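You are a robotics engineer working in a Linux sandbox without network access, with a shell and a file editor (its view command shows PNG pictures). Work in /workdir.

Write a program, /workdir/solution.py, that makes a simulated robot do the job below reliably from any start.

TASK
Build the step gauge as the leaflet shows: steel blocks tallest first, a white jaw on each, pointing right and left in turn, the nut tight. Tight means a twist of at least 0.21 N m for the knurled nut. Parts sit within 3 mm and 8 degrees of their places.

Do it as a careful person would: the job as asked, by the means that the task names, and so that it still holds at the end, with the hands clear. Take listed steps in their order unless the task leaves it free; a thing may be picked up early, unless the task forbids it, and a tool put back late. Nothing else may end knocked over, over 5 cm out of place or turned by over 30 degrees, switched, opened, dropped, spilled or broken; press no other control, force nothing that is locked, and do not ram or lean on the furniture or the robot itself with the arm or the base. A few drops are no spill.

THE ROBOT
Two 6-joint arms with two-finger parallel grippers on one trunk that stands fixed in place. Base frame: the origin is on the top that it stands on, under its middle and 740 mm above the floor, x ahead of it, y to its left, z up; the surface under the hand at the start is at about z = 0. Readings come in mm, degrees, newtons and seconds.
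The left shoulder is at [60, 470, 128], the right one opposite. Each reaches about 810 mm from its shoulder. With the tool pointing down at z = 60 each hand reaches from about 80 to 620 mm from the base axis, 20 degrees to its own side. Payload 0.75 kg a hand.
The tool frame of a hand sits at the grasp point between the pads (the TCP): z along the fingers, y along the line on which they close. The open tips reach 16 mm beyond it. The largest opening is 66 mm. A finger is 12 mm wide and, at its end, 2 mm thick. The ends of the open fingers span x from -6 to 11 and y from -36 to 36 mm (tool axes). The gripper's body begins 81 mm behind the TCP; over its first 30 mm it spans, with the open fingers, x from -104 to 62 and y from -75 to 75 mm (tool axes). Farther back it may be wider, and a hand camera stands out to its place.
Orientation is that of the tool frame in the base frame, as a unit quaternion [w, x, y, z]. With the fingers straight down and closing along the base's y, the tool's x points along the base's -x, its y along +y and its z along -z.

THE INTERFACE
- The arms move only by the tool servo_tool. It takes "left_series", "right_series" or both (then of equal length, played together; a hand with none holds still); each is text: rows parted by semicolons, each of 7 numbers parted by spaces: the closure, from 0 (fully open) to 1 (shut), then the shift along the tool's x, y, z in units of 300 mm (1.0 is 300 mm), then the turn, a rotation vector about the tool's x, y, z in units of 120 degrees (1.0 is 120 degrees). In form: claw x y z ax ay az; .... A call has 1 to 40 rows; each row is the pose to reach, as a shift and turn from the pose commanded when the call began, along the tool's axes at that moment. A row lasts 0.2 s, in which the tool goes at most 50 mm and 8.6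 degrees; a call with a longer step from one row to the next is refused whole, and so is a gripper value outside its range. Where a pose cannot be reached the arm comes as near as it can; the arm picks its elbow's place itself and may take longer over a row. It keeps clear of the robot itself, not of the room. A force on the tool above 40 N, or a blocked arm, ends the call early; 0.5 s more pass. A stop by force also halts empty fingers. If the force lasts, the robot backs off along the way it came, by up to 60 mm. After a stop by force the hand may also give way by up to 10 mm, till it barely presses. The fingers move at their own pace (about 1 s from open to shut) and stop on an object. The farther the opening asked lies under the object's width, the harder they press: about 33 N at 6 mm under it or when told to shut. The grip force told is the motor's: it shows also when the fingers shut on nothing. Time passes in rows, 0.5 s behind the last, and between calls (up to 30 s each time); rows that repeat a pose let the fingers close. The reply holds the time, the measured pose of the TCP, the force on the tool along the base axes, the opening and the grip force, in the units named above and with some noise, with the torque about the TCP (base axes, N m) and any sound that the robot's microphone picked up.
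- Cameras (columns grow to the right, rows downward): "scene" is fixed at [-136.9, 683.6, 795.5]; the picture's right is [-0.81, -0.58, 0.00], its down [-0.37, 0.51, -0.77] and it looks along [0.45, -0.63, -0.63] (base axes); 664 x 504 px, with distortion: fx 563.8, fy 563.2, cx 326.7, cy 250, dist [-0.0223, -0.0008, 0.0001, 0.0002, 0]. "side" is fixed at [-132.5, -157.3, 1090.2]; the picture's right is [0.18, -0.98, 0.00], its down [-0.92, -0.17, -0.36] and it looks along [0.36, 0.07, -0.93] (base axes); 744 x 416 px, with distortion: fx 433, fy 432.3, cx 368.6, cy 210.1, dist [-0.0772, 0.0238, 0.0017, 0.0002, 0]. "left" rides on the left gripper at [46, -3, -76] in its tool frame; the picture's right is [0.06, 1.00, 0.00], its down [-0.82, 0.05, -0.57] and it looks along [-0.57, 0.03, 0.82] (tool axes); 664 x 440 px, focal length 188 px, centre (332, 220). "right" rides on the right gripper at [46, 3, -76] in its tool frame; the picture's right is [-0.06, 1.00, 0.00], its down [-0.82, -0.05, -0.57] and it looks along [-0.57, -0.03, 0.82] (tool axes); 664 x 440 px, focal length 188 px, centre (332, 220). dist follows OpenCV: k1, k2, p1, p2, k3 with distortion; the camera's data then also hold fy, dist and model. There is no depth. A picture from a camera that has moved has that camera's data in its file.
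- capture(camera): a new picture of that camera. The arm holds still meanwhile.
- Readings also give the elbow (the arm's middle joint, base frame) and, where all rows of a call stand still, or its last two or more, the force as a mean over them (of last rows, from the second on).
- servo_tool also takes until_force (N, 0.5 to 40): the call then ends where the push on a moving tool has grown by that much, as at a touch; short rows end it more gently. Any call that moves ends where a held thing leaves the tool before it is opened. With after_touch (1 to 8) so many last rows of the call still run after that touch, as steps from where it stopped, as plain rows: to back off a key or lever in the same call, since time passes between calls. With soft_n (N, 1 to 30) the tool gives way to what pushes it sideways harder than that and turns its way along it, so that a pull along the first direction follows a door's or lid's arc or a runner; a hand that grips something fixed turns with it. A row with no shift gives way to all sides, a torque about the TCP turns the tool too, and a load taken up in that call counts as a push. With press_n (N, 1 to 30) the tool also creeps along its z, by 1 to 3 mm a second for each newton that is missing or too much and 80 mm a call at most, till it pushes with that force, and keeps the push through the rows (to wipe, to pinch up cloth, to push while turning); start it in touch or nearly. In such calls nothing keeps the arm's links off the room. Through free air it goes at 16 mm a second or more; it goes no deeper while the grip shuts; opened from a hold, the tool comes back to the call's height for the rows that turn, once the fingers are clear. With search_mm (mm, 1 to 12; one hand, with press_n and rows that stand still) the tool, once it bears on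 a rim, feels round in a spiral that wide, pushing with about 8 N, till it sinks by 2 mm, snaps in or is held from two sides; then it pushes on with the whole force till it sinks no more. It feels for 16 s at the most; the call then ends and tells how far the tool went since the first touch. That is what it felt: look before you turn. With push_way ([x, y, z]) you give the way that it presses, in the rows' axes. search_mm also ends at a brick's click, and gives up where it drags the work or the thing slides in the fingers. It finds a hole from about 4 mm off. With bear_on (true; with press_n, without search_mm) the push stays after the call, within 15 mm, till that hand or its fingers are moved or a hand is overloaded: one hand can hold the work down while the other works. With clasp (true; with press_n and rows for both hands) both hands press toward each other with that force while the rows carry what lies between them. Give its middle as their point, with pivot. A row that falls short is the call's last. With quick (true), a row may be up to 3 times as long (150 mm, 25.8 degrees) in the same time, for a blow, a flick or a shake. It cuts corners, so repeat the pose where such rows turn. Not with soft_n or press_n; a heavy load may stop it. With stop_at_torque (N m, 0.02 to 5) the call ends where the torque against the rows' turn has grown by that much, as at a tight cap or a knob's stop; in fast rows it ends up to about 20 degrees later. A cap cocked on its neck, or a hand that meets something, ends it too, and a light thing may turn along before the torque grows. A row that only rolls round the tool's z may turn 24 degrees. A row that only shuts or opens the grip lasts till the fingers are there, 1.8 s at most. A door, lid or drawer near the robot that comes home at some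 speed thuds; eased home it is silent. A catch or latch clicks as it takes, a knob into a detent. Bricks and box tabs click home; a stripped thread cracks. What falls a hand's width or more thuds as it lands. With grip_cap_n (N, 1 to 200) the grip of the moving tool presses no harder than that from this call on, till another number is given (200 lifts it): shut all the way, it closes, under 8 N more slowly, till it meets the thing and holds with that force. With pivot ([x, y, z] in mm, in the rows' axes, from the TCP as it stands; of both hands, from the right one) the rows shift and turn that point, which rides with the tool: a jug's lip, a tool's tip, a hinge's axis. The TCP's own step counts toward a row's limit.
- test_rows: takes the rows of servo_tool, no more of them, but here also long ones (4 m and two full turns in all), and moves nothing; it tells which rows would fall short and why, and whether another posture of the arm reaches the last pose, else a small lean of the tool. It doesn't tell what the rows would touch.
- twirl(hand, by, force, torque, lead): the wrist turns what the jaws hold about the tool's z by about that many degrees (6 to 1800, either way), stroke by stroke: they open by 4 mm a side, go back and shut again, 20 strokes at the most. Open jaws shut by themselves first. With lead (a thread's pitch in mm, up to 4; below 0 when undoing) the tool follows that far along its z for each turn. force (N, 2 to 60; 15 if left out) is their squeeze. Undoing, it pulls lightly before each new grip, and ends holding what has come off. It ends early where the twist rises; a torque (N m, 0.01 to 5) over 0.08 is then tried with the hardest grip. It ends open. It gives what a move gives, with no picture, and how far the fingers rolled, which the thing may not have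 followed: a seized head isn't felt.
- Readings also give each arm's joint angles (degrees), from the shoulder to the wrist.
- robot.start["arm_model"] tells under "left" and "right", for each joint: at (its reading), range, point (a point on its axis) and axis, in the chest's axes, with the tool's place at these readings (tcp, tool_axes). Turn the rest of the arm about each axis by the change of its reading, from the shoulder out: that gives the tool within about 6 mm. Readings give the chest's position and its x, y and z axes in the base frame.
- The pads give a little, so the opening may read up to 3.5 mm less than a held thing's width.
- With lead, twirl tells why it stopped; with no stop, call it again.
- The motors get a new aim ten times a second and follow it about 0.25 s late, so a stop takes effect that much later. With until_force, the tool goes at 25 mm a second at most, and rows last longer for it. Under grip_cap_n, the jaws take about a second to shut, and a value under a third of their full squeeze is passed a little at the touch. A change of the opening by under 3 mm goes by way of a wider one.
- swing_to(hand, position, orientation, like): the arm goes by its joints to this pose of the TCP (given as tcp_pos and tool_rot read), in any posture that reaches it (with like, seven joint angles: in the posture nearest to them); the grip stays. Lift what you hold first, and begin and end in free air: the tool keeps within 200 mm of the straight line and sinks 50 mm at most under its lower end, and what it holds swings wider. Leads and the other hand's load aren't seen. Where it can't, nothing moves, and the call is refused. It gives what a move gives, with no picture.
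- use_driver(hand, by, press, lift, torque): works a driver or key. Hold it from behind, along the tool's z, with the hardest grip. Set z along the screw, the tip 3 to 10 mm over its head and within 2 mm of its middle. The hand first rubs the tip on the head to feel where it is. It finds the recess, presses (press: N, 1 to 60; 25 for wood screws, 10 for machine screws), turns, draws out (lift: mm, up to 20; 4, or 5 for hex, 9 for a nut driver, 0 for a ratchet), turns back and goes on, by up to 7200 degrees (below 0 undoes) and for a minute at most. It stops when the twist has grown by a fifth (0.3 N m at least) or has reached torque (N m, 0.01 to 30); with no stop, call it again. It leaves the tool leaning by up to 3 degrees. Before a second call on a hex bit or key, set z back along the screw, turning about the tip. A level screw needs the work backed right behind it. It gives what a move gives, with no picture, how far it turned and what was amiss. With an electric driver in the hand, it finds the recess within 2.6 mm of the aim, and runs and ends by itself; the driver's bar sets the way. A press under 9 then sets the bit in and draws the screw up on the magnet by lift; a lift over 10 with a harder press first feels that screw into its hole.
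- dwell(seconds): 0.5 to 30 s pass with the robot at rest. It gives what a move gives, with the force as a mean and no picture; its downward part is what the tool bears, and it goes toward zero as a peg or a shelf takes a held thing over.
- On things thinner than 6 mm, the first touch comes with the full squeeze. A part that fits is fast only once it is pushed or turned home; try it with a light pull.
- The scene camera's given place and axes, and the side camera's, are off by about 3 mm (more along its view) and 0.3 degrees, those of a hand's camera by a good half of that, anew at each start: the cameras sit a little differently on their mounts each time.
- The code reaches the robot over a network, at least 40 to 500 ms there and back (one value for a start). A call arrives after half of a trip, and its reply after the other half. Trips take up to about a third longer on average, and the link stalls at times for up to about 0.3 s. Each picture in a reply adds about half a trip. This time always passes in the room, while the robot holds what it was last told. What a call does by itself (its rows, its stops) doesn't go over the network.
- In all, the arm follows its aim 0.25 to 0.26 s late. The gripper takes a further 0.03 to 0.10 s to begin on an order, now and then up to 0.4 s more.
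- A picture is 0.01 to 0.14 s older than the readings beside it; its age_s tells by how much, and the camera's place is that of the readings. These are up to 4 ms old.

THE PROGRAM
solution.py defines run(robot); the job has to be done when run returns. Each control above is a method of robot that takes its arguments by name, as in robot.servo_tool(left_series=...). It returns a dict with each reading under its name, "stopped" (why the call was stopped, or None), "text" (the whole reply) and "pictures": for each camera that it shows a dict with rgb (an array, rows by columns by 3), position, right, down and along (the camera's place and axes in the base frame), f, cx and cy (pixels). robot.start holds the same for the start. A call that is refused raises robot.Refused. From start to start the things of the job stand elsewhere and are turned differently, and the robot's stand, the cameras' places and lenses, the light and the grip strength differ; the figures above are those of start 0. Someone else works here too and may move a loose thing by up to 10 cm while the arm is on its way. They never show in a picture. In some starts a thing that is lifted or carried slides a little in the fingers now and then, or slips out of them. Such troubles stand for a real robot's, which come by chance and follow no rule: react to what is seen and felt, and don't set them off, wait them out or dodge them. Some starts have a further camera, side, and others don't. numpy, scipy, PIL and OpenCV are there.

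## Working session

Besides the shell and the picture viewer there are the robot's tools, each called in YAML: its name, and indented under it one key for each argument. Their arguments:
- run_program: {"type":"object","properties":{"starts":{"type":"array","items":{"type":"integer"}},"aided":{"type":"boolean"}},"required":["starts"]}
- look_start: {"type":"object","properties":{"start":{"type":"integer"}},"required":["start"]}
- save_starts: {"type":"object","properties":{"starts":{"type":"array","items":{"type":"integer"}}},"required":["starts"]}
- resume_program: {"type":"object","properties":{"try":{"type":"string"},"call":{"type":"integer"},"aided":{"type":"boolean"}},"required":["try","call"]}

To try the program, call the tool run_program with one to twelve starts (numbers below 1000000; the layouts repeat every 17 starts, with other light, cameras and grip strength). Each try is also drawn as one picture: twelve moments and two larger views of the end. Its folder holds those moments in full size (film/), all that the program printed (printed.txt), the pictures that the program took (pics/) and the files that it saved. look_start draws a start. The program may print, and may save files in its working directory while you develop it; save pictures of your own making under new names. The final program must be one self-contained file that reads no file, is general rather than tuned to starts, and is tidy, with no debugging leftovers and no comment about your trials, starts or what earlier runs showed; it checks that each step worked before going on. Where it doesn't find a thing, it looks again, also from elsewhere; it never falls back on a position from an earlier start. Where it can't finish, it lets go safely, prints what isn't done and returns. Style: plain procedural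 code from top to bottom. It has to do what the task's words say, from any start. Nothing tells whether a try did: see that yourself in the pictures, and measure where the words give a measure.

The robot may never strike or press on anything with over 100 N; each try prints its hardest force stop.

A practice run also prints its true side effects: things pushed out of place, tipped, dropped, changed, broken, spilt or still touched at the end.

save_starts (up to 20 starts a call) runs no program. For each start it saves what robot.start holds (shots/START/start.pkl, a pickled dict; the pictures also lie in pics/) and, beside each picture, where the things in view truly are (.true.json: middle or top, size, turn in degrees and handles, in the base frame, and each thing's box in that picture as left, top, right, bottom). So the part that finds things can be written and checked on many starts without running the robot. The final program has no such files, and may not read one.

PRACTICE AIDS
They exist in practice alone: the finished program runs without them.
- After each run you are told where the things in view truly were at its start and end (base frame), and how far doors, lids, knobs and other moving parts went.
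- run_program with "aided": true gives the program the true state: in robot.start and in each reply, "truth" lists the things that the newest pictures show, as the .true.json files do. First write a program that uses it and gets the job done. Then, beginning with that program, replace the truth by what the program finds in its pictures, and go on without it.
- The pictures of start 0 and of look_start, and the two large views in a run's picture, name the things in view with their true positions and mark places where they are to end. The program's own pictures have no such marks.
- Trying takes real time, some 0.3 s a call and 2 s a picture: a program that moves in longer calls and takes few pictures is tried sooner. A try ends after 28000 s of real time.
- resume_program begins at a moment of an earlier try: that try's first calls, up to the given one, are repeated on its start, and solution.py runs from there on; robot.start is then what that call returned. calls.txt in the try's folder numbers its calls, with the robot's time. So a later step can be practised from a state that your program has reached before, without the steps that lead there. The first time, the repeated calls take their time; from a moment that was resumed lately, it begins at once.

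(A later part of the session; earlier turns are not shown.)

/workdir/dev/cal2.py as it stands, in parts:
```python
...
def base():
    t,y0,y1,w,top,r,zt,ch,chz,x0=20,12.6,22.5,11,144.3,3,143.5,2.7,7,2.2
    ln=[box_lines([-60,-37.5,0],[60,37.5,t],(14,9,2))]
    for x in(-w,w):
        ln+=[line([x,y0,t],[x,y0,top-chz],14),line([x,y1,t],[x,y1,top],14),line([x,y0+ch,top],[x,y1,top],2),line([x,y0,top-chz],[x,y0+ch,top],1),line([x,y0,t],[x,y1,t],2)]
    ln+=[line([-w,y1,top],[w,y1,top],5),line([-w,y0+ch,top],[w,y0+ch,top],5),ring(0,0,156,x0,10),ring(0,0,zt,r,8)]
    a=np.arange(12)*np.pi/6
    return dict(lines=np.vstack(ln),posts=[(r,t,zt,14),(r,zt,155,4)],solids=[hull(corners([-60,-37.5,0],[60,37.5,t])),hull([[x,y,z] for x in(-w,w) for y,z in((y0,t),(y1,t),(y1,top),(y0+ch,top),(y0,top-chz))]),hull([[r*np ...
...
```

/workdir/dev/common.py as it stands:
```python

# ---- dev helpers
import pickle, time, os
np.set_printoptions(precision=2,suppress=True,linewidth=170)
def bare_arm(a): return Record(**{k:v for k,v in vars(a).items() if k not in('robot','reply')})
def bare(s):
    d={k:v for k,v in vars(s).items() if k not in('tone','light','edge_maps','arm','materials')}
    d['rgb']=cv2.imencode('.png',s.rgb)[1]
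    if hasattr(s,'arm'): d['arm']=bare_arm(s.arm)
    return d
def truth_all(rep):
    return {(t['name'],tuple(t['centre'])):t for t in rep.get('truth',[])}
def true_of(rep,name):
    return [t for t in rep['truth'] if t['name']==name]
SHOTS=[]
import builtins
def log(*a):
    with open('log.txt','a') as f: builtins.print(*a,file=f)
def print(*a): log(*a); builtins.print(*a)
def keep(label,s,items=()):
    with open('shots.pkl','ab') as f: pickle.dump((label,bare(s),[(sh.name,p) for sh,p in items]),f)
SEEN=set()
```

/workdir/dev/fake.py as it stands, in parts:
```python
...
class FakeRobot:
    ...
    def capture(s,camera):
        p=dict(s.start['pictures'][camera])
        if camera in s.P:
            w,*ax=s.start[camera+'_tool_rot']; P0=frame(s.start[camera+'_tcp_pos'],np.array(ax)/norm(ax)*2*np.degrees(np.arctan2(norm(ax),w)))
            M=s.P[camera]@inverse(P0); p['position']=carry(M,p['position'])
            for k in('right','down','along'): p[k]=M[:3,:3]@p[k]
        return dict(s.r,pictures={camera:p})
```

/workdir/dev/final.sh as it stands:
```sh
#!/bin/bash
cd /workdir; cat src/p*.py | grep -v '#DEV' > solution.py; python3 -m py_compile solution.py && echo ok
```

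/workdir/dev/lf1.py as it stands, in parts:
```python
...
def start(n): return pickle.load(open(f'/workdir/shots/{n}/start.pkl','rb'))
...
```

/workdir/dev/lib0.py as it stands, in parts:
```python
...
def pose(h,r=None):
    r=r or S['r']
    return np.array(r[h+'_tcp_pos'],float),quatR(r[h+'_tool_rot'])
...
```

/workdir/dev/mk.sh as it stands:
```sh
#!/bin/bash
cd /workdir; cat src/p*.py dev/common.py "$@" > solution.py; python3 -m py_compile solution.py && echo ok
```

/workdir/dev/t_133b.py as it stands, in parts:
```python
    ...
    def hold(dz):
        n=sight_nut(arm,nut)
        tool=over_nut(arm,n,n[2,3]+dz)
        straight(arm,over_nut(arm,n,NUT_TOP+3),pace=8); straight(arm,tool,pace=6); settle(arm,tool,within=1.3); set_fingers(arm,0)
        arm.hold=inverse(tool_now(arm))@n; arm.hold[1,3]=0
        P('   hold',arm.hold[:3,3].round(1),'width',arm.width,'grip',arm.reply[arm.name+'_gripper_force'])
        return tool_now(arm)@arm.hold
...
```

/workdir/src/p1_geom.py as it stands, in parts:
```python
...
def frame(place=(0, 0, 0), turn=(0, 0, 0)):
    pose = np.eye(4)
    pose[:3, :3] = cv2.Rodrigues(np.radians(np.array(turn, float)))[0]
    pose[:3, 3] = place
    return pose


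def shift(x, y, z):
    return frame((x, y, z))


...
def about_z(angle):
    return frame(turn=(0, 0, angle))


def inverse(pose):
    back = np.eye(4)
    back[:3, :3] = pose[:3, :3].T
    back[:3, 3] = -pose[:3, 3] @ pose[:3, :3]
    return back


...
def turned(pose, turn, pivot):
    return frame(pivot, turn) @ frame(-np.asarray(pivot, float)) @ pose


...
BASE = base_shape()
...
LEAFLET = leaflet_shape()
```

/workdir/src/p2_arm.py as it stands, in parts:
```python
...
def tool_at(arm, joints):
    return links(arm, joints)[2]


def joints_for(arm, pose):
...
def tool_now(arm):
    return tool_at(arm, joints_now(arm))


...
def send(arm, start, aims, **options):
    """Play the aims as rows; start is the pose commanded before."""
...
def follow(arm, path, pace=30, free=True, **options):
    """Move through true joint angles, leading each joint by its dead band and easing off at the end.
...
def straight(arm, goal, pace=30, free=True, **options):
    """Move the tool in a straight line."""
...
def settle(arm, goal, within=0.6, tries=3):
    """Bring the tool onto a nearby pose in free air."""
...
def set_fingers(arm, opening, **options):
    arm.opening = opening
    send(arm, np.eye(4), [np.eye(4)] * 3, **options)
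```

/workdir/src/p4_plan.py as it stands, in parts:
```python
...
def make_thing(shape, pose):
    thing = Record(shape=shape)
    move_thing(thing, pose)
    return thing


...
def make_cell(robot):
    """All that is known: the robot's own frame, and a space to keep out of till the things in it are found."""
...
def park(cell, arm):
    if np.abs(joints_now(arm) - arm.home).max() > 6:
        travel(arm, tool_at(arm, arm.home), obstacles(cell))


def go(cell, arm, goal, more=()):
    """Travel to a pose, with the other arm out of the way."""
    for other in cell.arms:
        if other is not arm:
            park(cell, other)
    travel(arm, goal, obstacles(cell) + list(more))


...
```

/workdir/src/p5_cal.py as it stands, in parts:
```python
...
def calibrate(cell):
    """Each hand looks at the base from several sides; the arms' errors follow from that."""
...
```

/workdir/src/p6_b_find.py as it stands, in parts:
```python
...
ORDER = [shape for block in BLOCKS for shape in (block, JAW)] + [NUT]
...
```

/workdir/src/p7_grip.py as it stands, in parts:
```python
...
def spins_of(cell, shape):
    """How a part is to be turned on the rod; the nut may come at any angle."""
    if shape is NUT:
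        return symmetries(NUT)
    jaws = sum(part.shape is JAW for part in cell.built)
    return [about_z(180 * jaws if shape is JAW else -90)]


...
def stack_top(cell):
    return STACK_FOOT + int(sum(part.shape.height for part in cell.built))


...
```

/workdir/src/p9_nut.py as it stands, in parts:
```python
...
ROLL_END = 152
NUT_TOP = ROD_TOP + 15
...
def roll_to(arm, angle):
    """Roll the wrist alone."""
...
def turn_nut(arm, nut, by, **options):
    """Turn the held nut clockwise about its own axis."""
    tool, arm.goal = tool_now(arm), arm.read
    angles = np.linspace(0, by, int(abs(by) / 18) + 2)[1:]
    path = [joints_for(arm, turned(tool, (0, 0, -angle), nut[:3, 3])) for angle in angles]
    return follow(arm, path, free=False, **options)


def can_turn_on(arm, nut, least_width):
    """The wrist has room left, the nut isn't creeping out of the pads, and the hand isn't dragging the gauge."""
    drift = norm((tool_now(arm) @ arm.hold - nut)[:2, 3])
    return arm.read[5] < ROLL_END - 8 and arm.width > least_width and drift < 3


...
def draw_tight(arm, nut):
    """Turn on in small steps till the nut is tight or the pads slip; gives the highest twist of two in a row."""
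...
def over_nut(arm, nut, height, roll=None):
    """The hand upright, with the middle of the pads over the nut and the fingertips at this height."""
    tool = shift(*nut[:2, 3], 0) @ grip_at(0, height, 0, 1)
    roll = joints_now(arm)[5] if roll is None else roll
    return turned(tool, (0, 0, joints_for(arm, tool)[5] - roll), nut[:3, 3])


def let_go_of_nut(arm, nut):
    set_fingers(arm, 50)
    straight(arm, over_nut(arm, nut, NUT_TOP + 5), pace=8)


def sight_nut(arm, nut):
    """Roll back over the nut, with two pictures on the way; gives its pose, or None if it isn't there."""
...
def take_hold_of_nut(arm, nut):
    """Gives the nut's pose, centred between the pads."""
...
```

resume_program:
  try: "049_start133"
  call: 764
  aided: true

```text
start 133: the program ran to its end; ended at 2076 s after 144 calls; force stops 0; side effects: none; picture: runs/052_start133/film.png
truly, at the start (base frame, mm): step gauge base middle [254.0, 108.0, 78.0], turned 90.0 degrees; thirty millimetre block middle [408.0, 170.0, 15.0], turned -127.0 degrees; ceramic jaw middle [224.0, -87.0, 5.0], turned -41.0 degrees; twenty-four millimetre block middle [330.0, 303.0, 24.0], turned 86.0 degrees; ceramic jaw middle [325.0, -180.0, 21.0], turned -90.0 degrees; eighteen millimetre block middle [409.0, 299.0, 21.0], turned 166.0 degrees; ceramic jaw middle [380.0, -84.0, 5.0], turned 99.0 degrees; twelve millimetre block middle [332.0, 93.0, 6.0], turned 51.0 degrees; ceramic jaw middle [444.0, -146.0, 19.0], turned 171.0 degrees; knurled nut middle [261.0, -283.0, 9.0], turned 165.0 degrees; jaw board middle [350.0, -180.0, 8.0], turned -90.0 degrees; block board middle [384.0, 296.0, 6.0], turned -79.0 degrees; step gauge leaflet middle [647.0, 45.0, 133.0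], turned -79.0 degrees
truly, at the end (base frame, mm): step gauge base middle [253.0, 109.0, 78.0], turned 89.0 degrees; thirty millimetre block middle [253.0, 109.0, 37.0], turned -2.0 degrees; ceramic jaw middle [254.0, 130.0, 119.0], turned 89.0 degrees; twenty-four millimetre block middle [253.0, 108.0, 74.0], turned -2.0 degrees; ceramic jaw middle [253.0, 87.0, 91.0], turned -92.0 degrees; eighteen millimetre block middle [253.0, 109.0, 105.0], turned -91.0 degrees; ceramic jaw middle [254.0, 130.0, 57.0], turned 88.0 degrees; twelve millimetre block middle [253.0, 109.0, 130.0], turned -3.0 degrees; ceramic jaw middle [252.0, 87.0, 141.0], turned -94.0 degrees; knurled nut middle [253.0, 109.0, 155.0], turned -75.0 degrees; block board middle [384.0, 296.0, 6.0], turned -79.0 degrees; jaw board middle [350.0, -180.0, 8.0], turned -90.0 degrees; step gauge leaflet middle [647.0, 45.0, 133.0], turned -79.0 degrees
begin nut -71.0 base 90.0
   hold [ 3.3  0.  22.1] width 26.5 grip 20.9
slow rolled 28.7 [ 0.15  0.14 -0.02  0.12  0.25] width 26.6 grip 21.7 nut -71.0 base 90.0 -> nut -72.0 base 90.0
   hold [ 4.1  0.  16.6] width 26.8 grip 20.9
deep rolled 28.6 [0.14 0.14 0.04 0.09 0.25] width 26.6 grip 21.5 nut -72.0 base 90.0 -> nut -73.0 base 90.0
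   hold [ 4.   0.  20.6] width 26.6 grip 20.7
long rolled 69.6 [0.13] width 27.1 grip 21.0 nut -73.0 base 90.0 -> nut -73.0 base 90.0
   hold [ 4.1  0.  22.1] width 26.7 grip 21.2
fast rolled 45.3 [0.1] width 26.4 grip 20.9 nut -73.0 base 90.0 -> nut -74.0 base 89.0
   hold [ 3.4  0.  20.8] width 26.6 grip 21.1
t: 2045.7
left_tcp_pos: [249.1, 102.4, 168.1]
left_tool_rot: [0.003, -0.25, 0.968, -0.024]
left_force: [-2.3, 3.1, -1.5]
left_mean force: [-1.35, 3.03, -2.32]
left_moment: [-0.07, -0.09, 0.01]
left_gripper_width: 41.6
left_gripper_force: 0.0
left_joint angles: [62.6, 9.4, 0.0, 89.6, 0.4, 78.4, 91.5]
left_elbow: [108.6, 373.2, 414.6]
right_tcp_pos: [338.1, -476.5, 289.0]
right_tool_rot: [-0.015, 0.01, 1.0, -0.013]
right_force: [0.8, 0.3, -0.2]
right_mean force: [-0.03, -0.11, -0.11]
right_moment: [0.0, -0.01, 0.0]
right_gripper_width: 65.6
right_gripper_force: 0.0
right_joint angles: [-0.3, -13
twirl rolled 60.0 [] width 41.6 grip 0.0 nut -74.0 base 89.0 -> nut -74.0 base 89.0
   hold [ 4.1  0.  24.1] width 26.8 grip 21.4
high rolled 28.6 [0.18 0.1  0.07 0.03 0.18] width 26.5 grip 20.8 nut -74.0 base 89.0 -> nut -75.0 base 89.0
```

```bash
cd /workdir; for r in runs/04[67]_start*; do echo "$r:"; grep -h 'twists' -A1 $r/log.txt | grep -v '^--' | grep -v ' nut ' | cut -c1-220; done; cat dev/t_85.py; ls runs | grep start85
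```

```text
runs/046_start102:
   twists [0.   0.11 0.15 0.14 0.13 0.17 0.2  0.18 0.21 0.24 0.24 0.29 0.27 0.3  0.29 0.34 0.37] J6 18 [-0.2 -0.6 -0.5] 26.4
The step gauge is built; the wrist felt 0.35 N m at the nut.
runs/046_start103:
   twists [0.21 0.21 0.24 0.18 0.26 0.3  0.44] J6 128 [ 0.7 -0.3 -0.6] 26.5
The step gauge is built; the wrist felt 0.37 N m at the nut.
runs/046_start104:
   twists [0.03 0.02 0.12 0.1  0.14 0.22 0.23 0.21 0.22 0.24 0.26 0.27] J6 145 [ 0.1  0.2 -0.5] 26.7
   twists [0.27 0.37 0.32] J6 -136 [ 0.1  0.1 -0.1] 26.3
The step gauge is built; the wrist felt 0.34 N m at the nut.
runs/046_start105:
   twists [0.16 0.16 0.14 0.24 0.31 0.28 0.32 0.33 0.45] J6 7 [ 0.4  0.4 -0.4] 26.6
The step gauge is built; the wrist felt 0.39 N m at the nut.
runs/046_start106:
   twists [0.11 0.14 0.16 0.14 0.11 0.19 0.16 0.14 0.15 0.2  0.24 0.26 0.26 0.34 0.32] J6 6 [-0.1  0.3 -0.8] 26.9
The step gauge is built; the wrist felt 0.33 N m at the nut.
runs/046_start107:
   twists [0.25 0.31 0.32 0.39] J6 -13 [-0.2  0.4 -0.2] 26.6
The step gauge is built; the wrist felt 0.35 N m at the nut.
runs/046_start108:
runs/046_start109:
   twists [0.14 0.21 0.21 0.29 0.26 0.26 0.29 0.31 0.33 0.33] J6 38 [-0.1 -0.3 -0.1] 26.3
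The step gauge is built; the wrist felt 0.33 N m at the nut.
runs/046_start110:
   twists [0.23 0.26 0.29 0.32 0.35] J6 83 [ 0.1 -0.  -0.5] 26.5
The step gauge is built; the wrist felt 0.33 N m at the nut.
runs/046_start111:
   twists [0.13 0.07 0.11 0.14 0.23 0.2  0.2  0.26 0.28 0.29 0.13 0.19 0.05] J6 18 [ 0.5 -3.  -0.1] 26.3
   twists [ 0.27  0.21  0.17 -0.03  0.01  0.25  0.17  0.15  0.08  0.05  0.22  0.23  0.17  0.09 -0.04  0.2   0.28] J6 -51 [-0.6  0.3 -0.3] 26.8
   twists [0.19 0.31 0.14 0.13 0.07 0.11 0.19 0.23 0.13 0.01 0.13 0.27 0.16 0.11 0.01 0.05 0.3 ] J6 -51 [0.9 0.5 0.1] 26.6
The step gauge is built; the wrist felt 0.29 N m at the nut.
runs/047_start112:
   twists [0.22 0.24 0.32 0.29 0.28 0.36 0.36] J6 148 [ 0.  -0.4 -0.8] 26.6
The step gauge is built; the wrist felt 0.36 N m at the nut.
runs/047_start113:
   twists [] J6 148 [ 0.  -0.3 -0.7] 26.2
   twists [0.17 0.24 0.25 0.28 0.26 0.31 0.28 0.32 0.38] J6 -100 [ 0.  -0.1 -0.4] 26.4
The step gauge is built; the wrist felt 0.35 N m at the nut.
runs/047_start114:
   twists [0.18 0.2  0.19 0.23 0.26 0.29 0.27 0.29 0.35 0.34] J6 106 [-0.2  0.  -0.8] 26.6
The step gauge is built; the wrist felt 0.34 N m at the nut.
runs/047_start115:
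   twists [0.09 0.11 0.11 0.14 0.12 0.14 0.2  0.16 0.18 0.29 0.33 0.33] J6 -23 [ 0.7  0.1 -0.3] 26.5
The step gauge is built; the wrist felt 0.33 N m at the nut.
runs/047_start116:
   twists [0.18 0.28 0.28 0.29 0.39] J6 -5 [ 0.1  0.5 -0.5] 26.3
The step gauge is built; the wrist felt 0.34 N m at the nut.
runs/047_start117:
   twists [0.12 0.01 0.12 0.1  0.11 0.12 0.21 0.16 0.26 0.29 0.26 0.32 0.35] J6 -4 [ 0.   0.2 -0.6] 26.4
The step gauge is built; the wrist felt 0.33 N m at the nut.
runs/047_start118:
   twists [0.1  0.15 0.11 0.11 0.13 0.15 0.19 0.12 0.26 0.24 0.28 0.31 0.3  0.32] J6 -8 [ 1.6 -3.2 -0.1] 26.6
   twists [0.   0.25 0.36 0.23 0.17 0.1  0.23 0.38 0.28] J6 -98 [0.4 0.4 0.3] 27.0
The step gauge is built; the wrist felt 0.33 N m at the nut.
runs/047_start122:
   twists [0.22 0.25 0.27 0.33 0.4 ] J6 -11 [ 0.1  0.9 -0.5] 26.7
The step gauge is built; the wrist felt 0.36 N m at the nut.
runs/047_start123:
   twists [0.26 0.21 0.28 0.32 0.29 0.33 0.23 0.16 0.06 0.13 0.24 0.19 0.21 0.12 0.01 0.2  0.28] J6 59 [-0.4 -0.8 -0.1] 27.2
   twists [0.27 0.09 0.08 0.18 0.35 0.23] J6 -118 [-2.9 -1.4  0.3] 26.9
   twists [0.23 0.21 0.1  0.04 0.27 0.23 0.2  0.17] J6 -105 [-3.  -0.7  0.3] 27.0
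The step gauge is built; the wrist felt 0.31 N m at the nut.
runs/047_start125:
   twists [0.23 0.31 0.28 0.3  0.38] J6 15 [ 0.2  0.2 -0.4] 26.6
The step gauge is built; the wrist felt 0.34 N m at the nut.
def run(robot):
    cell,arm=rebuilt(robot,'043_start85',94,8,load=False)
    nut=shift(*cell.base.pose[:2,3],147); arm.opening=0
    def yaw():
        T=robot.capture(camera=arm.name)['truth']+robot.capture(camera='scene')['truth']; y={t['name'][-3:]:t['yaw'] for t in T}
        return 'nut %.1f base %.1f'%(y.get('nut',np.nan),y.get('ase',np.nan))
    def regrip():
        let_go_of_nut(arm,nut); return take_hold_of_nut(arm,sight_nut(arm,nut))
    P('begin',yaw(),arm.read[5])
    for T in (.15,.19,.22,.25,.28,.31):
        n=regrip(); tool=tool_now(arm); arm.goal=arm.read; j=arm.read[5]; y0=yaw()
        path=[joints_for(arm,turned(tool,(0,0,-a),n[:3,3])) for a in range(3,100,3)]
        done=follow(arm,path,free=False,stop_at_torque=T)
        P('T',T,'stopped' if not done else 'ran on','%.0f'%(arm.read[5]-j),arm.reply[arm.name+'_moment'][2],y0,'->',yaw())
    n=regrip(); globals()['log']=P; P('steps',draw_tight(arm,n),yaw()); globals()['log']=lambda *a:None
    n=regrip(); turn_nut(arm,n,70); P('fast',yaw())
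    n=regrip(); r=robot.twirl(hand=arm.name,by=90,force=60,torque=.33); P([l for l in r['text'].split('\n') if not l.startswith(('left_','right_','chest'))],yaw())
043_start85
045_start85
051_start85
```

```bash
cd /workdir; cat runs/045_start85/printed.txt; grep -h twists runs/043_start85/log.txt; tail -3 runs/043_start85/log.txt; echo; grep -h "J6" runs/047_start123/log.txt | tail -60; cat dev/t_roll.py
```

```text
begin nut 176.0 base -7.0 -2.3170242521053646
T 0.15 stopped 14 -0.18 nut 177.0 base -7.0 -> nut 163.0 base -7.0
T 0.19 stopped 29 -0.23 nut 163.0 base -7.0 -> nut 147.0 base -7.0
T 0.22 stopped 10 -0.08 nut 147.0 base -7.0 -> nut 138.0 base -7.0
T 0.25 stopped 13 -0.05 nut 138.0 base -7.0 -> nut 135.0 base -7.0
T 0.28 stopped 20 -0.11 nut 135.0 base -7.0 -> nut 129.0 base -7.0
T 0.31 ran on 98 0.1 nut 129.0 base -7.0 -> nut 126.0 base -7.0
   twists [ 0.09  0.1  -0.02  0.27  0.23  0.19  0.23] J6 -112 [-3.6 -0.3  0.4] 26.9
steps 0.25 nut 119.0 base -7.0
fast nut 118.0 base -7.0
['t: 1787.2', 'fingers rolled: 90.0', 'strokes: 2'] nut 118.0 base -6.0
   twists [ 0.11  0.1   0.12  0.14  0.14  0.16  0.21  0.22  0.24  0.24  0.21  0.15  0.09 -0.02  0.18  0.22  0.16] J6 97 [ 0.7  0.2 -1.5] 27.3
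   twists [ 0.22  0.18  0.15  0.07  0.03  0.21  0.18  0.13  0.08 -0.04  0.19  0.24  0.15  0.08 -0.01  0.14  0.21] J6 -52 [0.3 1.2 0.2] 26.8
   twists [0.15 0.25 0.14 0.07 0.07 0.02 0.2  0.14] J6 -105 [-3.8  0.8  0.4] 27.1
   twists [0.15 0.25 0.14 0.07 0.07 0.02 0.2  0.14] J6 -105 [-3.8  0.8  0.4] 27.1
The nut may not be tight: the wrist felt only 0.25 N m.
END t1839 cpu 171 MB 309

     J6 -25 [ 0.8 -0.2 -0.4] 26.4 0.02 [-1.3, -7.3, 1.3]
     J6 51 [ 0.2 -0.8 -0.9] 26.4 0.01 [-1.7, -11.1, -2.7]
     J6 126 [-0.2 -0.8 -1.3] 26.4 0.01 [0.4, 0.5, 4.9]
     J6 152 [-0.3 -0.6 -1.4] 26.4 0.08 [2.2, 5.6, 10.8]
     J6 -76 [ 0.1 -0.2  0.1] 26.7 0.0 [-0.6, -3.3, 0.4]
     J6 -1 [-0.2 -0.  -0.4] 26.7 0.04 [-0.2, -5.7, 0.2]
     J6 75 [-0.1 -0.4 -0.7] 26.7 -0.03 [-1.3, -6.3, 0.1]
     J6 151 [-0.1 -0.1 -0.9] 26.7 -0.04 [1.1, 5.6, 2.9]
     J6 -77 [-0.5  0.1 -0.2] 26.8 0.08 [-2.6, -10.6, -7.6]
     J6 -1 [ 0.   0.2 -0.3] 26.8 0.05 [0.1, 0.0, -0.3]
     J6 74 [ 0.2  0.1 -0.4] 26.8 0.05 [2.4, 10.2, 4.6]
     J6 151 [-0.  -0.3 -0.5] 26.8 0.03 [1.9, 10.2, 5.6]
     J6 -76 [ 0.  -0.4 -0.3] 26.7 0.07 [-1.8, -8.3, -2.8]
     J6 -1 [ 0.  -0.4 -0.3] 26.7 0.04 [-1.5, -12.0, -6.1]
     J6 75 [-0.3 -0.4 -0.8] 26.7 0.11 [1.1, 10.5, 7.2]
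     J6 151 [-0.1 -0.1 -0.9] 26.7 -0.01 [-0.2, -7.1, -1.8]
     J6 -76 [-0.3 -0.2  0.1] 26.7 0.04 [0.5, 3.6, -0.2]
     J6 -1 [-0.3 -0.3 -0.4] 26.7 -0.04 [-1.1, -7.6, -6.1]
     J6 75 [-0.2 -0.4 -0.3] 26.7 0.0 [-2.7, -9.7, -6.4]
     J6 151 [-0.1 -0.6 -0.5] 26.4 -0.02 [-1.5, -11.8, -6.5]
     J6 -77 [-0.4 -0.3 -0.4] 26.5 0.03 [-0.8, -8.4, -4.5]
     J6 -1 [ 0.1 -0.2 -0.3] 26.5 0.03 [0.0, 3.0, 5.6]
     J6 75 [ 0.5 -0.3 -0.6] 26.5 0.03 [2.8, 9.6, 3.2]
     J6 151 [ 0.1 -0.8 -1.1] 26.5 0.05 [1.6, 7.2, 2.3]
     J6 -76 [-0.2 -0.2  0. ] 26.8 0.04 [1.2, 9.0, 1.3]
     J6 -0 [-0.4 -0.  -0.2] 26.8 0.0 [0.0, -1.4, 0.5]
     J6 75 [ 0.1 -0.3 -0.6] 26.8 0.03 [0.1, -2.1, -1.8]
     J6 151 [-0.5 -0.4 -0.5] 26.6 0.06 [1.1, 4.9, 0.3]
     J6 -76 [ 0.6 -0.5 -0.1] 26.3 0.18 [0.5, 0.1, -0.7]
     stop J6 -40 -0.21 stopped in row 9 (right hand): the torque grew by the amount asked; the commanded pose is now the measured one
   twists [0.26 0.21 0.28 0.32 0.29 0.33 0.23 0.16 0.06 0.13 0.24 0.19 0.21 0.12 0.01 0.2  0.28] J6 59 [-0.4 -0.8 -0.1] 27.2
   twists [0.27 0.09 0.08 0.18 0.35 0.23] J6 -118 [-2.9 -1.4  0.3] 26.9
   twists [0.23 0.21 0.1  0.04 0.27 0.23 0.2  0.17] J6 -105 [-3.  -0.7  0.3] 27.0
def tr(robot,cam='scene'):
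    T=robot.capture(camera=cam)['truth']
    return ' '.join('%s %s y%.0f t%.1f'%(t['name'][-4:],np.array(t['centre']),t['yaw'],t.get('tilt',0)) for t in T if t['name'][-3:] in('ase','nut'))
def run(robot):
    P=builtins.print
    arm=make_arm(robot,'left'); arm.opening=0
    P(arm.reply['left_tcp_pos'],arm.read,arm.width,tr(robot))
    for k in range(8):
        roll(arm,38,15,sink=2.5*(k==0))
        P(arm.reply['left_tcp_pos'],arm.read.round(1),arm.reply['left_force'],arm.reply['left_moment'],tr(robot))
```

```bash
cd /workdir; cat > dev/t_133c.py <<'EOF'
P=print
def run(robot):
    robot.start['pictures']={n:robot.capture(camera=n)['pictures'][n] for n in('left','right','scene')}
    T=robot.capture(camera='scene')['truth']; b=[t for t in T if t['name'][-4:]=='base'][0]
    cell=make_cell(robot); base=shift(*b['centre'][:2],0)@about_z(b['yaw'])
    cell.base=make_thing(BASE,base); cell.leaflet=make_thing(LEAFLET,shift(647,45,0)@about_z(-79))
    for shape in ORDER: cell.built.append(make_thing(shape,base@shift(0,0,stack_top(cell))@spins_of(cell,shape)[0]))
    calibrate(cell); arm=cell.arms[0]; nut=frame(cell.built[-1].pose[:3,3])
    def yaw():
        T=robot.capture(camera=arm.name)['truth']; y={t['name'][-3:]:t['yaw'] for t in T}
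        return y.get('nut',np.nan)
    def m(): return np.mean([robot.dwell(seconds=0.5)[arm.name+'_moment'][2] for _ in range(4)])
    set_fingers(arm,50); go(cell,arm,over_nut(arm,nut,NUT_TOP+5,0)); P('begin',yaw())
    n=sight_nut(arm,nut); roll_to(arm,100); n=take_hold_of_nut(arm,n)
    f=arm.friction.copy(); arm.friction[5]=0
    def step(by):
        tool=tool_at(arm,arm.goal+arm.offsets)
        follow(arm,[joints_for(arm,turned(tool,(0,0,-by),n[:3,3]))],free=False)
    out=[]
    for k in range(24):
        step(-7); out.append((arm.read[5],yaw() if k%3==2 else np.nan,m()))
    P('undo',' '.join('%.0f:%.0f:%.2f'%o for o in out))
    out=[]
    for k in range(36):
        step(5.5); out.append((arm.read[5],yaw() if k%3==2 or k>26 else np.nan,m()))
    P('do',' '.join('%.0f:%.0f:%.2f'%o for o in out))
    arm.friction=f; let_go_of_nut(arm,n)
    # the other hand
    park(cell,arm); arm=cell.arms[1]
    set_fingers(arm,50); go(cell,arm,over_nut(arm,nut,NUT_TOP+5,0))
    for k in range(2):
        n=take_hold_of_nut(arm,sight_nut(arm,nut)); y=yaw(); t=draw_tight(arm,n); P('right',t,y,'->',yaw(),arm.reply[arm.name+'_gripper_force']); let_go_of_nut(arm,n)
EOF
dev/mk.sh dev/t_133c.py
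```

```text
ok
```

resume_program:
  try: "049_start133"
  call: 764
  aided: true

```text
start 133: the program crashed; ended at 2387 s after 390 calls; force stops 0; side effects: none; picture: runs/053_start133/film.png
truly, at the start (base frame, mm): step gauge base middle [254.0, 108.0, 78.0], turned 90.0 degrees; thirty millimetre block middle [408.0, 170.0, 15.0], turned -127.0 degrees; ceramic jaw middle [224.0, -87.0, 5.0], turned -41.0 degrees; twenty-four millimetre block middle [330.0, 303.0, 24.0], turned 86.0 degrees; ceramic jaw middle [325.0, -180.0, 21.0], turned -90.0 degrees; eighteen millimetre block middle [409.0, 299.0, 21.0], turned 166.0 degrees; ceramic jaw middle [380.0, -84.0, 5.0], turned 99.0 degrees; twelve millimetre block middle [332.0, 93.0, 6.0], turned 51.0 degrees; ceramic jaw middle [444.0, -146.0, 19.0], turned 171.0 degrees; knurled nut middle [261.0, -283.0, 9.0], turned 165.0 degrees; jaw board middle [350.0, -180.0, 8.0], turned -90.0 degrees; block board middle [384.0, 296.0, 6.0], turned -79.0 degrees; step gauge leaflet middle [647.0, 45.0, 133.0], turned -79.0 degrees
truly, at the end (base frame, mm): step gauge base middle [254.0, 122.0, 78.0], turned 94.0 degrees; thirty millimetre block middle [254.0, 123.0, 37.0], turned 3.0 degrees; ceramic jaw middle [253.0, 144.0, 119.0], turned 94.0 degrees; twenty-four millimetre block middle [254.0, 122.0, 74.0], turned 3.0 degrees; ceramic jaw middle [255.0, 101.0, 91.0], turned -87.0 degrees; eighteen millimetre block middle [254.0, 122.0, 105.0], turned -86.0 degrees; ceramic jaw middle [253.0, 144.0, 57.0], turned 93.0 degrees; twelve millimetre block middle [254.0, 122.0, 130.0], turned 2.0 degrees; ceramic jaw middle [255.0, 100.0, 141.0], turned -89.0 degrees;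 knurled nut middle [254.0, 122.0, 155.0], turned -64.0 degrees; jaw board middle [350.0, -180.0, 8.0], turned -90.0 degrees; block board middle [384.0, 296.0, 6.0], turned -79.0 degrees; step gauge leaflet middle [647.0, 45.0, 133.0], turned -79.0 degrees
begin -71.0
undo 93:nan:-0.09 86:nan:0.01 80:-70:-0.11 73:nan:-0.17 66:nan:-0.15 59:-68:-0.13 52:nan:-0.13 44:nan:-0.08 38:-59:-0.11 30:nan:-0.03 24:nan:-0.12 18:-60:-0.01 11:nan:-0.03 5:nan:-0.02 -2:-61:-0.03 -9:nan:-0.01 -16:nan:-0.01 -24:-61:0.02 -31:nan:0.03 -37:nan:0.04 -45:-62:0.02 -52:nan:0.05 -59:nan:0.05 -66:-62:0.06
do -60:nan:0.08 -55:nan:0.08 -50:-63:0.08 -44:nan:0.07 -38:nan:0.05 -33:-64:0.04 -27:nan:0.05 -22:nan:0.03 -16:-64:0.04 -11:nan:0.03 -5:nan:0.04 0:-64:0.01 6:nan:0.01 11:nan:0.01 17:-64:0.00 22:nan:0.01 28:nan:0.03 33:-64:0.02 39:nan:0.00 44:nan:0.01 50:-64:-0.01 55:nan:-0.01 61:nan:-0.03 67:-64:-0.02 72:nan:-0.03 78:nan:-0.03 83:-64:-0.01 89:-64:-0.03 94:-64:-0.02 100:-64:-0.03 105:-64:-0.04 111:-64:-0.04 116:-64:-0.02 121:-64:-0.01 127:-64:-0.00 132:-64:0.02
Traceback (most recent call last):
  File "solution.py", line 2040, in run
    n=take_hold_of_nut(arm,sight_nut(arm,nut)); y=yaw(); t=draw_tight(arm,n); P('right',t,y,'->',yaw(),arm.reply[arm.name+'_gripper_force']); let_go_of_nut(arm,n)
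  File "solution.py", line 1811, in take_hold_of_nut
    tool = over_nut(arm, nut, nut[2, 3] + 6)
                              ~~~^^^^^^
TypeError: 'NoneType' object is not subscriptable
```

```bash
cd /workdir; cp dev/final_049.py solution.py; cat runs/053_start133/log.txt | cut -c1-200 | tail -20
```

```text
cal [0.8  0.84 0.74 0.8  0.88 0.79 0.74 0.78 0.79 0.8 ]
  miss [1.4 3.  1.6 1.5 2.3 2.3 3.3 1.8 6.8 4.2] moved [-3.44  2.04] [ 0.8 -0.2  0.1  0.6  2.7  1.6] [-0.1 -0.8  0.9  1.7 -1.6 -0.3]
begin -71.0
   nut 0.81 [-0.3  0.4] z 147.1 t 1941.3
     hold [ 4.9 -0.2 21.9] 27.4
TEXT 2026.3 ['stopped in row 4 (left hand): the held thing left the tool; the commanded pose is now the measured one']
STOP left 2026.3 stopped in row 4 (left hand): the held thing left the tool; the commanded pose is now the measured one [253.5, 89.0, 172.9] [-63.  10.  87.  -0.  77.  18.] [3.0, -4.5, -3.3]
undo 93:nan:-0.09 86:nan:0.01 80:-70:-0.11 73:nan:-0.17 66:nan:-0.15 59:-68:-0.13 52:nan:-0.13 44:nan:-0.08 38:-59:-0.11 30:nan:-0.03 24:nan:-0.12 18:-60:-0.01 11:nan:-0.03 5:nan:-0.02 -2:-61:-0.03 -9
do -60:nan:0.08 -55:nan:0.08 -50:-63:0.08 -44:nan:0.07 -38:nan:0.05 -33:-64:0.04 -27:nan:0.05 -22:nan:0.03 -16:-64:0.04 -11:nan:0.03 -5:nan:0.04 0:-64:0.01 6:nan:0.01 11:nan:0.01 17:-64:0.00 22:nan:0.
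   nut 0.25 [ 2.6 12.2] z 150.1 t 2386.4
```

```bash
cd /workdir; cat > dev/t_133d.py <<'EOF'
P=print
def run(robot):
    robot.start['pictures']={n:robot.capture(camera=n)['pictures'][n] for n in('left','right','scene')}
    T=robot.capture(camera='scene')['truth']; b=[t for t in T if t['name'][-4:]=='base'][0]
    cell=make_cell(robot); base=shift(*b['centre'][:2],0)@about_z(b['yaw'])
    cell.base=make_thing(BASE,base); cell.leaflet=make_thing(LEAFLET,shift(647,45,0)@about_z(-79))
    for shape in ORDER: cell.built.append(make_thing(shape,base@shift(0,0,stack_top(cell))@spins_of(cell,shape)[0]))
    calibrate(cell); arm=cell.arms[0]; nut=frame(cell.built[-1].pose[:3,3])
    def yaw():
        T=robot.capture(camera=arm.name)['truth']; y={t['name'][-3:]:t['yaw'] for t in T}
        return y.get('nut',np.nan)-(y.get('ase',90)-90)
    def m(): return np.mean([robot.dwell(seconds=0.5)[arm.name+'_moment'][2] for _ in range(3)])
    def grab(roll=None):
        n=sight_nut(arm,nut)
        if n is None: raise SystemExit('nut not seen')
        nut[:]=n
        if roll is not None: roll_to(arm,roll)
        return take_hold_of_nut(arm,n)
    set_fingers(arm,50); go(cell,arm,over_nut(arm,nut,NUT_TOP+5,0)); y=yaw(); P('begin',y)
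    for k in range(7):
        if y>25: break
        n=grab(-62); w=arm.width-.8
        for i in range(4):
            if can_turn_on(arm,n,w): turn_nut(arm,n,-20)
        y=yaw(); P('undone to',y); let_go_of_nut(arm,n)
    for k in range(3):
        n=grab(); w=arm.width-1.5; out=[]
        for i in range(22 if k==0 else 8):
            if not can_turn_on(arm,n,w): break
            turn_nut(arm,n,6); out.append((yaw(),m()))
        P('do',' '.join('%.0f:%.2f'%o for o in out)); turn_nut(arm,n,-2); let_go_of_nut(arm,n)
    park(cell,arm); arm=cell.arms[1]
    set_fingers(arm,50); go(cell,arm,over_nut(arm,nut,NUT_TOP+5,0))
    for k in range(2):
        n=grab(); y=yaw(); t=draw_tight(arm,n); P('right %.2f'%t,y,'->',yaw(),arm.reply[arm.name+'_gripper_force']); let_go_of_nut(arm,n)
EOF
dev/mk.sh dev/t_133d.py
```

```text
ok
```

resume_program:
  try: "049_start133"
  call: 764
  aided: true

```text
start 133: the program crashed; ended at 2318 s after 328 calls; force stops 1, the hardest at 47 N; side effects: sg jaw3 is still touched; picture: runs/054_start133/film.png
truly, at the start (base frame, mm): step gauge base middle [254.0, 108.0, 78.0], turned 90.0 degrees; thirty millimetre block middle [408.0, 170.0, 15.0], turned -127.0 degrees; ceramic jaw middle [224.0, -87.0, 5.0], turned -41.0 degrees; twenty-four millimetre block middle [330.0, 303.0, 24.0], turned 86.0 degrees; ceramic jaw middle [325.0, -180.0, 21.0], turned -90.0 degrees; eighteen millimetre block middle [409.0, 299.0, 21.0], turned 166.0 degrees; ceramic jaw middle [380.0, -84.0, 5.0], turned 99.0 degrees; twelve millimetre block middle [332.0, 93.0, 6.0], turned 51.0 degrees; ceramic jaw middle [444.0, -146.0, 19.0], turned 171.0 degrees; knurled nut middle [261.0, -283.0, 9.0], turned 165.0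 degrees; jaw board middle [350.0, -180.0, 8.0], turned -90.0 degrees; block board middle [384.0, 296.0, 6.0], turned -79.0 degrees; step gauge leaflet middle [647.0, 45.0, 133.0], turned -79.0 degrees
truly, at the end (base frame, mm): step gauge base middle [254.0, 109.0, 78.0], turned 89.0 degrees; thirty millimetre block middle [254.0, 110.0, 37.0], turned -2.0 degrees; ceramic jaw middle [254.0, 131.0, 119.0], turned 89.0 degrees; twenty-four millimetre block middle [254.0, 109.0, 74.0], turned -2.0 degrees; ceramic jaw middle [253.0, 88.0, 91.0], turned -92.0 degrees; eighteen millimetre block middle [254.0, 109.0, 105.0], turned -91.0 degrees; ceramic jaw middle [254.0, 131.0, 57.0], turned 88.0 degrees; twelve millimetre block middle [254.0, 109.0, 130.0], turned -3.0 degrees; ceramic jaw middle [252.0, 87.0, 140.0], turned -94.0 degrees; knurled nut middle [254.0, 109.0, 155.0], turned -66.0 degrees; block board middle [384.0, 296.0, 6.0], turned -79.0 degrees; jaw board middle [350.0, -180.0, 8.0], turned -90.0 degrees; step gauge leaflet middle [647.0, 45.0, 133.0], turned -79.0 degrees
begin -71.0
undone to -31.0
undone to -27.0
undone to 52.0
do 46:0.06 41:0.04 35:0.03 29:0.03 22:0.05 17:0.05 11:0.05 5:0.09 -1:0.07 -7:0.08 -13:0.06 -18:0.08 -24:0.10 -30:0.11 -32:0.09 -32:0.00 -32:0.01 -36:0.09 -41:0.14 -46:0.12 -51:0.14 -56:0.17
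do -56:-0.01 -56:0.17 -60:0.17 -61:0.15 -62:0.11 -62:0.05 -62:-0.02 -62:0.18
do -62:0.11 -62:-0.01 -63:0.16 -65:0.18 -65:0.14 -66:0.12 -66:0.04 -66:0.10
Traceback (most recent call last):
  File "solution.py", line 2043, in run
    n=grab(); y=yaw(); t=draw_tight(arm,n); P('right %.2f'%t,y,'->',yaw(),arm.reply[arm.name+'_gripper_force']); let_go_of_nut(arm,n)
  File "solution.py", line 2026, in grab
    return take_hold_of_nut(arm,n)
  File "solution.py", line 1819, in take_hold_of_nut
    raise Trouble("the fingers have missed the nut")
<run_path>.Trouble: the fingers have missed the nut
```

```bash
cd /workdir; tail -8 runs/054_start133/log.txt | cut -c1-220; cat > dev/t_nutlib.py <<'EOF'
P=print
def setup(robot,hand=0,leaf=(647,45,-79)):
    robot.start['pictures']={n:robot.capture(camera=n)['pictures'][n] for n in('left','right','scene')}
    T=robot.capture(camera='scene')['truth']; b=[t for t in T if t['name'][-4:]=='base'][0]
    cell=make_cell(robot); base=shift(*b['centre'][:2],0)@about_z(b['yaw'])
    cell.base=make_thing(BASE,base); cell.leaflet=make_thing(LEAFLET,shift(*leaf[:2],0)@about_z(leaf[2]))
    for shape in ORDER: cell.built.append(make_thing(shape,base@shift(0,0,stack_top(cell))@spins_of(cell,shape)[0]))
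    calibrate(cell); arm=cell.arms[hand]; nut=frame(cell.built[-1].pose[:3,3])
    set_fingers(arm,50); go(cell,arm,over_nut(arm,nut,NUT_TOP+5,0))
    return cell,arm,nut
def yaw(arm):
    T={t['name'][-3:]:t for t in arm.robot.capture(camera=arm.name)['truth']}
    if 'ase' not in T or 'nut' not in T: T={t['name'][-3:]:t for t in arm.robot.capture(camera='scene')['truth']}
    return 'nut %.1f base %.1f %s'%(T['nut']['yaw']-T['ase']['yaw']+90,T['ase']['yaw'],T['ase']['centre'][:2])
def grab(arm,nut,pad=4,look_first=True):
    if look_first:
        n=sight_nut(arm,nut)
        if n is None: raise SystemExit('nut not seen')
        nut[:]=n
    else: roll_to(arm,-ROLL_END)
    tool=over_nut(arm,nut,nut[2,3]+6)@shift(4-pad,0,0)
    straight(arm,over_nut(arm,nut,NUT_TOP+3),pace=8); straight(arm,tool,pace=6); settle(arm,tool,within=1.3); set_fingers(arm,0)
    arm.hold=inverse(tool_now(arm))@nut; arm.hold[1,3]=0
    return tool_now(arm)@arm.hold
def M(arm): return arm.reply[arm.name+'_moment'][2]
def spin(arm,angles,pad=None,**o):
    c=arm.hold[:3,3]*[1,1,0] if pad is None else np.array([pad,0,0.])
    done=send(arm,np.eye(4),[shift(*c)@about_z(a)@shift(*-c) for a in angles],**o); arm.goal=arm.read
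    return done
EOF
cat > dev/t_133e.py <<'EOF'
def run(robot):
    cell,arm,nut=setup(robot); P('begin',yaw(arm))
    roll_to(arm,-ROLL_END); arm.hold=shift(4,0,20); out=[]
    for k in range(10): spin(arm,[4]); out.append((arm.read[5],M(arm)))
    P('air',' '.join('%.0f:%.2f'%o for o in out))
    n=grab(arm,nut); out=[(arm.read[5],M(arm),arm.width)]
    for k in range(20): spin(arm,[2]); out.append((arm.read[5],M(arm),arm.width))
    P('fine',' '.join('%.0f:%.2f:%.1f'%o for o in out),yaw(arm)); let_go_of_nut(arm,n)
    def trial(name,angles,pad=4,axis=None,look_first=True,**o):
        n=grab(arm,nut,pad,look_first); j=arm.read[5]; h=arm.hold[:3,3].round(1)
        try: spin(arm,angles,axis,**o)
        except robot.Refused as e: P(name,'refused',str(e)[:200])
        P(name,h,'rolled %.0f'%(arm.read[5]-j),'drift',(tool_now(arm)@arm.hold-n)[:3,3].round(1),arm.width,M(arm),arm.reply['stopped'],yaw(arm)); let_go_of_nut(arm,n)
    for k in range(3): trial('quick',[25,50,75,75],look_first=k==0,quick=True)
    trial('quick long',[25,50,75,100,125,150,150],quick=True)
    for k in range(2): trial('roll70',[70,70,70],pad=1,axis=0,quick=True)
    for k in range(2): trial('roll24',[23.5,47,70.5,94,94],pad=1,axis=0)
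EOF
dev/mk.sh dev/t_nutlib.py dev/t_133e.py
```

```text
   nut 0.83 [-0.   0.1] z 147.6 t 2221.2
     hold [ 4.1  0.2 20.9] 27.2
do -62:0.11 -62:-0.01 -63:0.16 -65:0.18 -65:0.14 -66:0.12 -66:0.04 -66:0.10
TEXT 2304.1 ['right hand out of reach, approached as far as the arm can: row 1 (row 1: the arm is stretched; short by 1.0 mm and 17.0 degrees)']
   nut 0.59 [2.4 1.9] z 142.5 t 2304.1
TEXT 2311.4 ['stops so far: 1, the hardest at 47 N', 'stopped in row 6 (right hand): the force on the tool passed its limit at 47 N (the readings are from after the stop); the commanded pose is now the measured one']
STOP right 2311.4 stopped in row 6 (right hand): the force on the tool passed its limit at 47 N (the readings are from after the stop); the commanded pose is now the measured one [235.6, 61.3, 164.1] [ 72.  54.  15.  -2.
     hold [-14.5 -42.7  23.7] 0.1
ok
```

resume_program:
  try: "049_start133"
  call: 764
  aided: true

```text
start 133: the program ran to its end; ended at 2128 s after 180 calls; force stops 0; side effects: none; picture: runs/055_start133/film.png
truly, at the start (base frame, mm): step gauge base middle [254.0, 108.0, 78.0], turned 90.0 degrees; thirty millimetre block middle [408.0, 170.0, 15.0], turned -127.0 degrees; ceramic jaw middle [224.0, -87.0, 5.0], turned -41.0 degrees; twenty-four millimetre block middle [330.0, 303.0, 24.0], turned 86.0 degrees; ceramic jaw middle [325.0, -180.0, 21.0], turned -90.0 degrees; eighteen millimetre block middle [409.0, 299.0, 21.0], turned 166.0 degrees; ceramic jaw middle [380.0, -84.0, 5.0], turned 99.0 degrees; twelve millimetre block middle [332.0, 93.0, 6.0], turned 51.0 degrees; ceramic jaw middle [444.0, -146.0, 19.0], turned 171.0 degrees; knurled nut middle [261.0, -283.0, 9.0], turned 165.0 degrees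; jaw board middle [350.0, -180.0, 8.0], turned -90.0 degrees; block board middle [384.0, 296.0, 6.0], turned -79.0 degrees; step gauge leaflet middle [647.0, 45.0, 133.0], turned -79.0 degrees
truly, at the end (base frame, mm): step gauge base middle [246.0, 107.0, 78.0], turned 83.0 degrees; thirty millimetre block middle [246.0, 108.0, 37.0], turned -8.0 degrees; ceramic jaw middle [249.0, 129.0, 119.0], turned 82.0 degrees; twenty-four millimetre block middle [246.0, 107.0, 74.0], turned -8.0 degrees; ceramic jaw middle [243.0, 86.0, 91.0], turned -98.0 degrees; eighteen millimetre block middle [246.0, 107.0, 105.0], turned -98.0 degrees; ceramic jaw middle [249.0, 129.0, 57.0], turned 82.0 degrees; twelve millimetre block middle [246.0, 107.0, 130.0], turned -10.0 degrees; ceramic jaw middle [243.0, 86.0, 141.0], turned -100.0 degrees; knurled nut middle [246.0, 107.0, 155.0], turned -88.0 degrees; block board middle [384.0, 296.0, 6.0], turned -79.0 degrees; jaw board middle [350.0, -180.0, 8.0], turned -90.0 degrees; step gauge leaflet middle [647.0, 45.0, 133.0], turned -79.0 degrees
begin nut -71.0 base 90.0 [254.0, 109.0]
air -148:-0.03 -144:0.02 -140:0.01 -136:0.00 -132:0.00 -128:-0.03 -124:0.01 -120:0.00 -116:-0.01 -112:0.00
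fine -151:0.02:27.0 -151:0.28:27.0 -149:0.23:27.2 -147:0.21:27.3 -144:0.20:27.3 -142:0.14:27.3 -140:0.14:27.3 -138:0.14:27.3 -136:0.11:27.2 -134:0.13:27.1 -131:0.03:26.7 -130:0.04:26.5 -128:0.16:26.5 -127:0.22:26.5 -125:0.30:26.5 -123:0.31:26.6 -121:0.30:26.6 -118:0.25:27.0 -117:0.24:27.1 -114:0.24:27.2 -112:0.20:27.2 nut -73.0 base 90.0 [254.0, 109.0]
quick [ 3.1  0.  21.7] rolled 75 drift [4.6 1.2 1.2] 25.7 0.1 None nut -73.0 base 88.0 [251.0, 108.0]
quick [ 3.8  0.  21.1] rolled 75 drift [17.   6.1  4.5] 0.1 0.05 stopped in row 4 (left hand): the held thing left the tool; the commanded pose is now the measured one nut -75.0 base 88.0 [252.0, 108.0]
quick [ 3.2  0.  21.9] rolled 75 drift [16.8  5.5  4. ] 0.0 0.05 stopped in row 4 (left hand): the held thing left the tool; the commanded pose is now the measured one nut -79.0 base 87.0 [251.0, 108.0]
quick long [ 5.   0.  21.9] rolled 114 drift [13.2  1.2  5.6] 0.1 0.06 stopped in row 7 (left hand): the held thing left the tool; the commanded pose is now the measured one nut -80.0 base 87.0 [248.0, 108.0]
roll70 refused row 1 steps farther than a row can; nothing moved
roll70 [ 0.8  0.  21.9] rolled 0 drift [0. 0. 0.] 26.7 -0.08 None nut -80.0 base 87.0 [251.0, 108.0]
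roll70 refused row 1 steps farther than a row can; nothing moved
roll70 [-0.1  0.  22.7] rolled 0 drift [0. 0. 0.] 26.5 -0.1 None nut -80.0 base 87.0 [251.0, 108.0]
roll24 [ 1.3  0.  21.3] rolled 93 drift [-2.7 -0.6  0.8] 26.9 0.08 None nut -81.0 base 83.0 [246.0, 107.0]
roll24 [ 0.8  0.  20.5] rolled 93 drift [0.5 0.1 0.6] 26.9 0.07 None nut -81.0 base 83.0 [246.0, 107.0]
```

```bash
cd /workdir; dev/final.sh; cmp solution.py dev/final_049.py && echo same; grep -c '' solution.py; grep -n "DEV\|truth\|open(\|pickle" solution.py | head
```

```text
ok
same
1946
```

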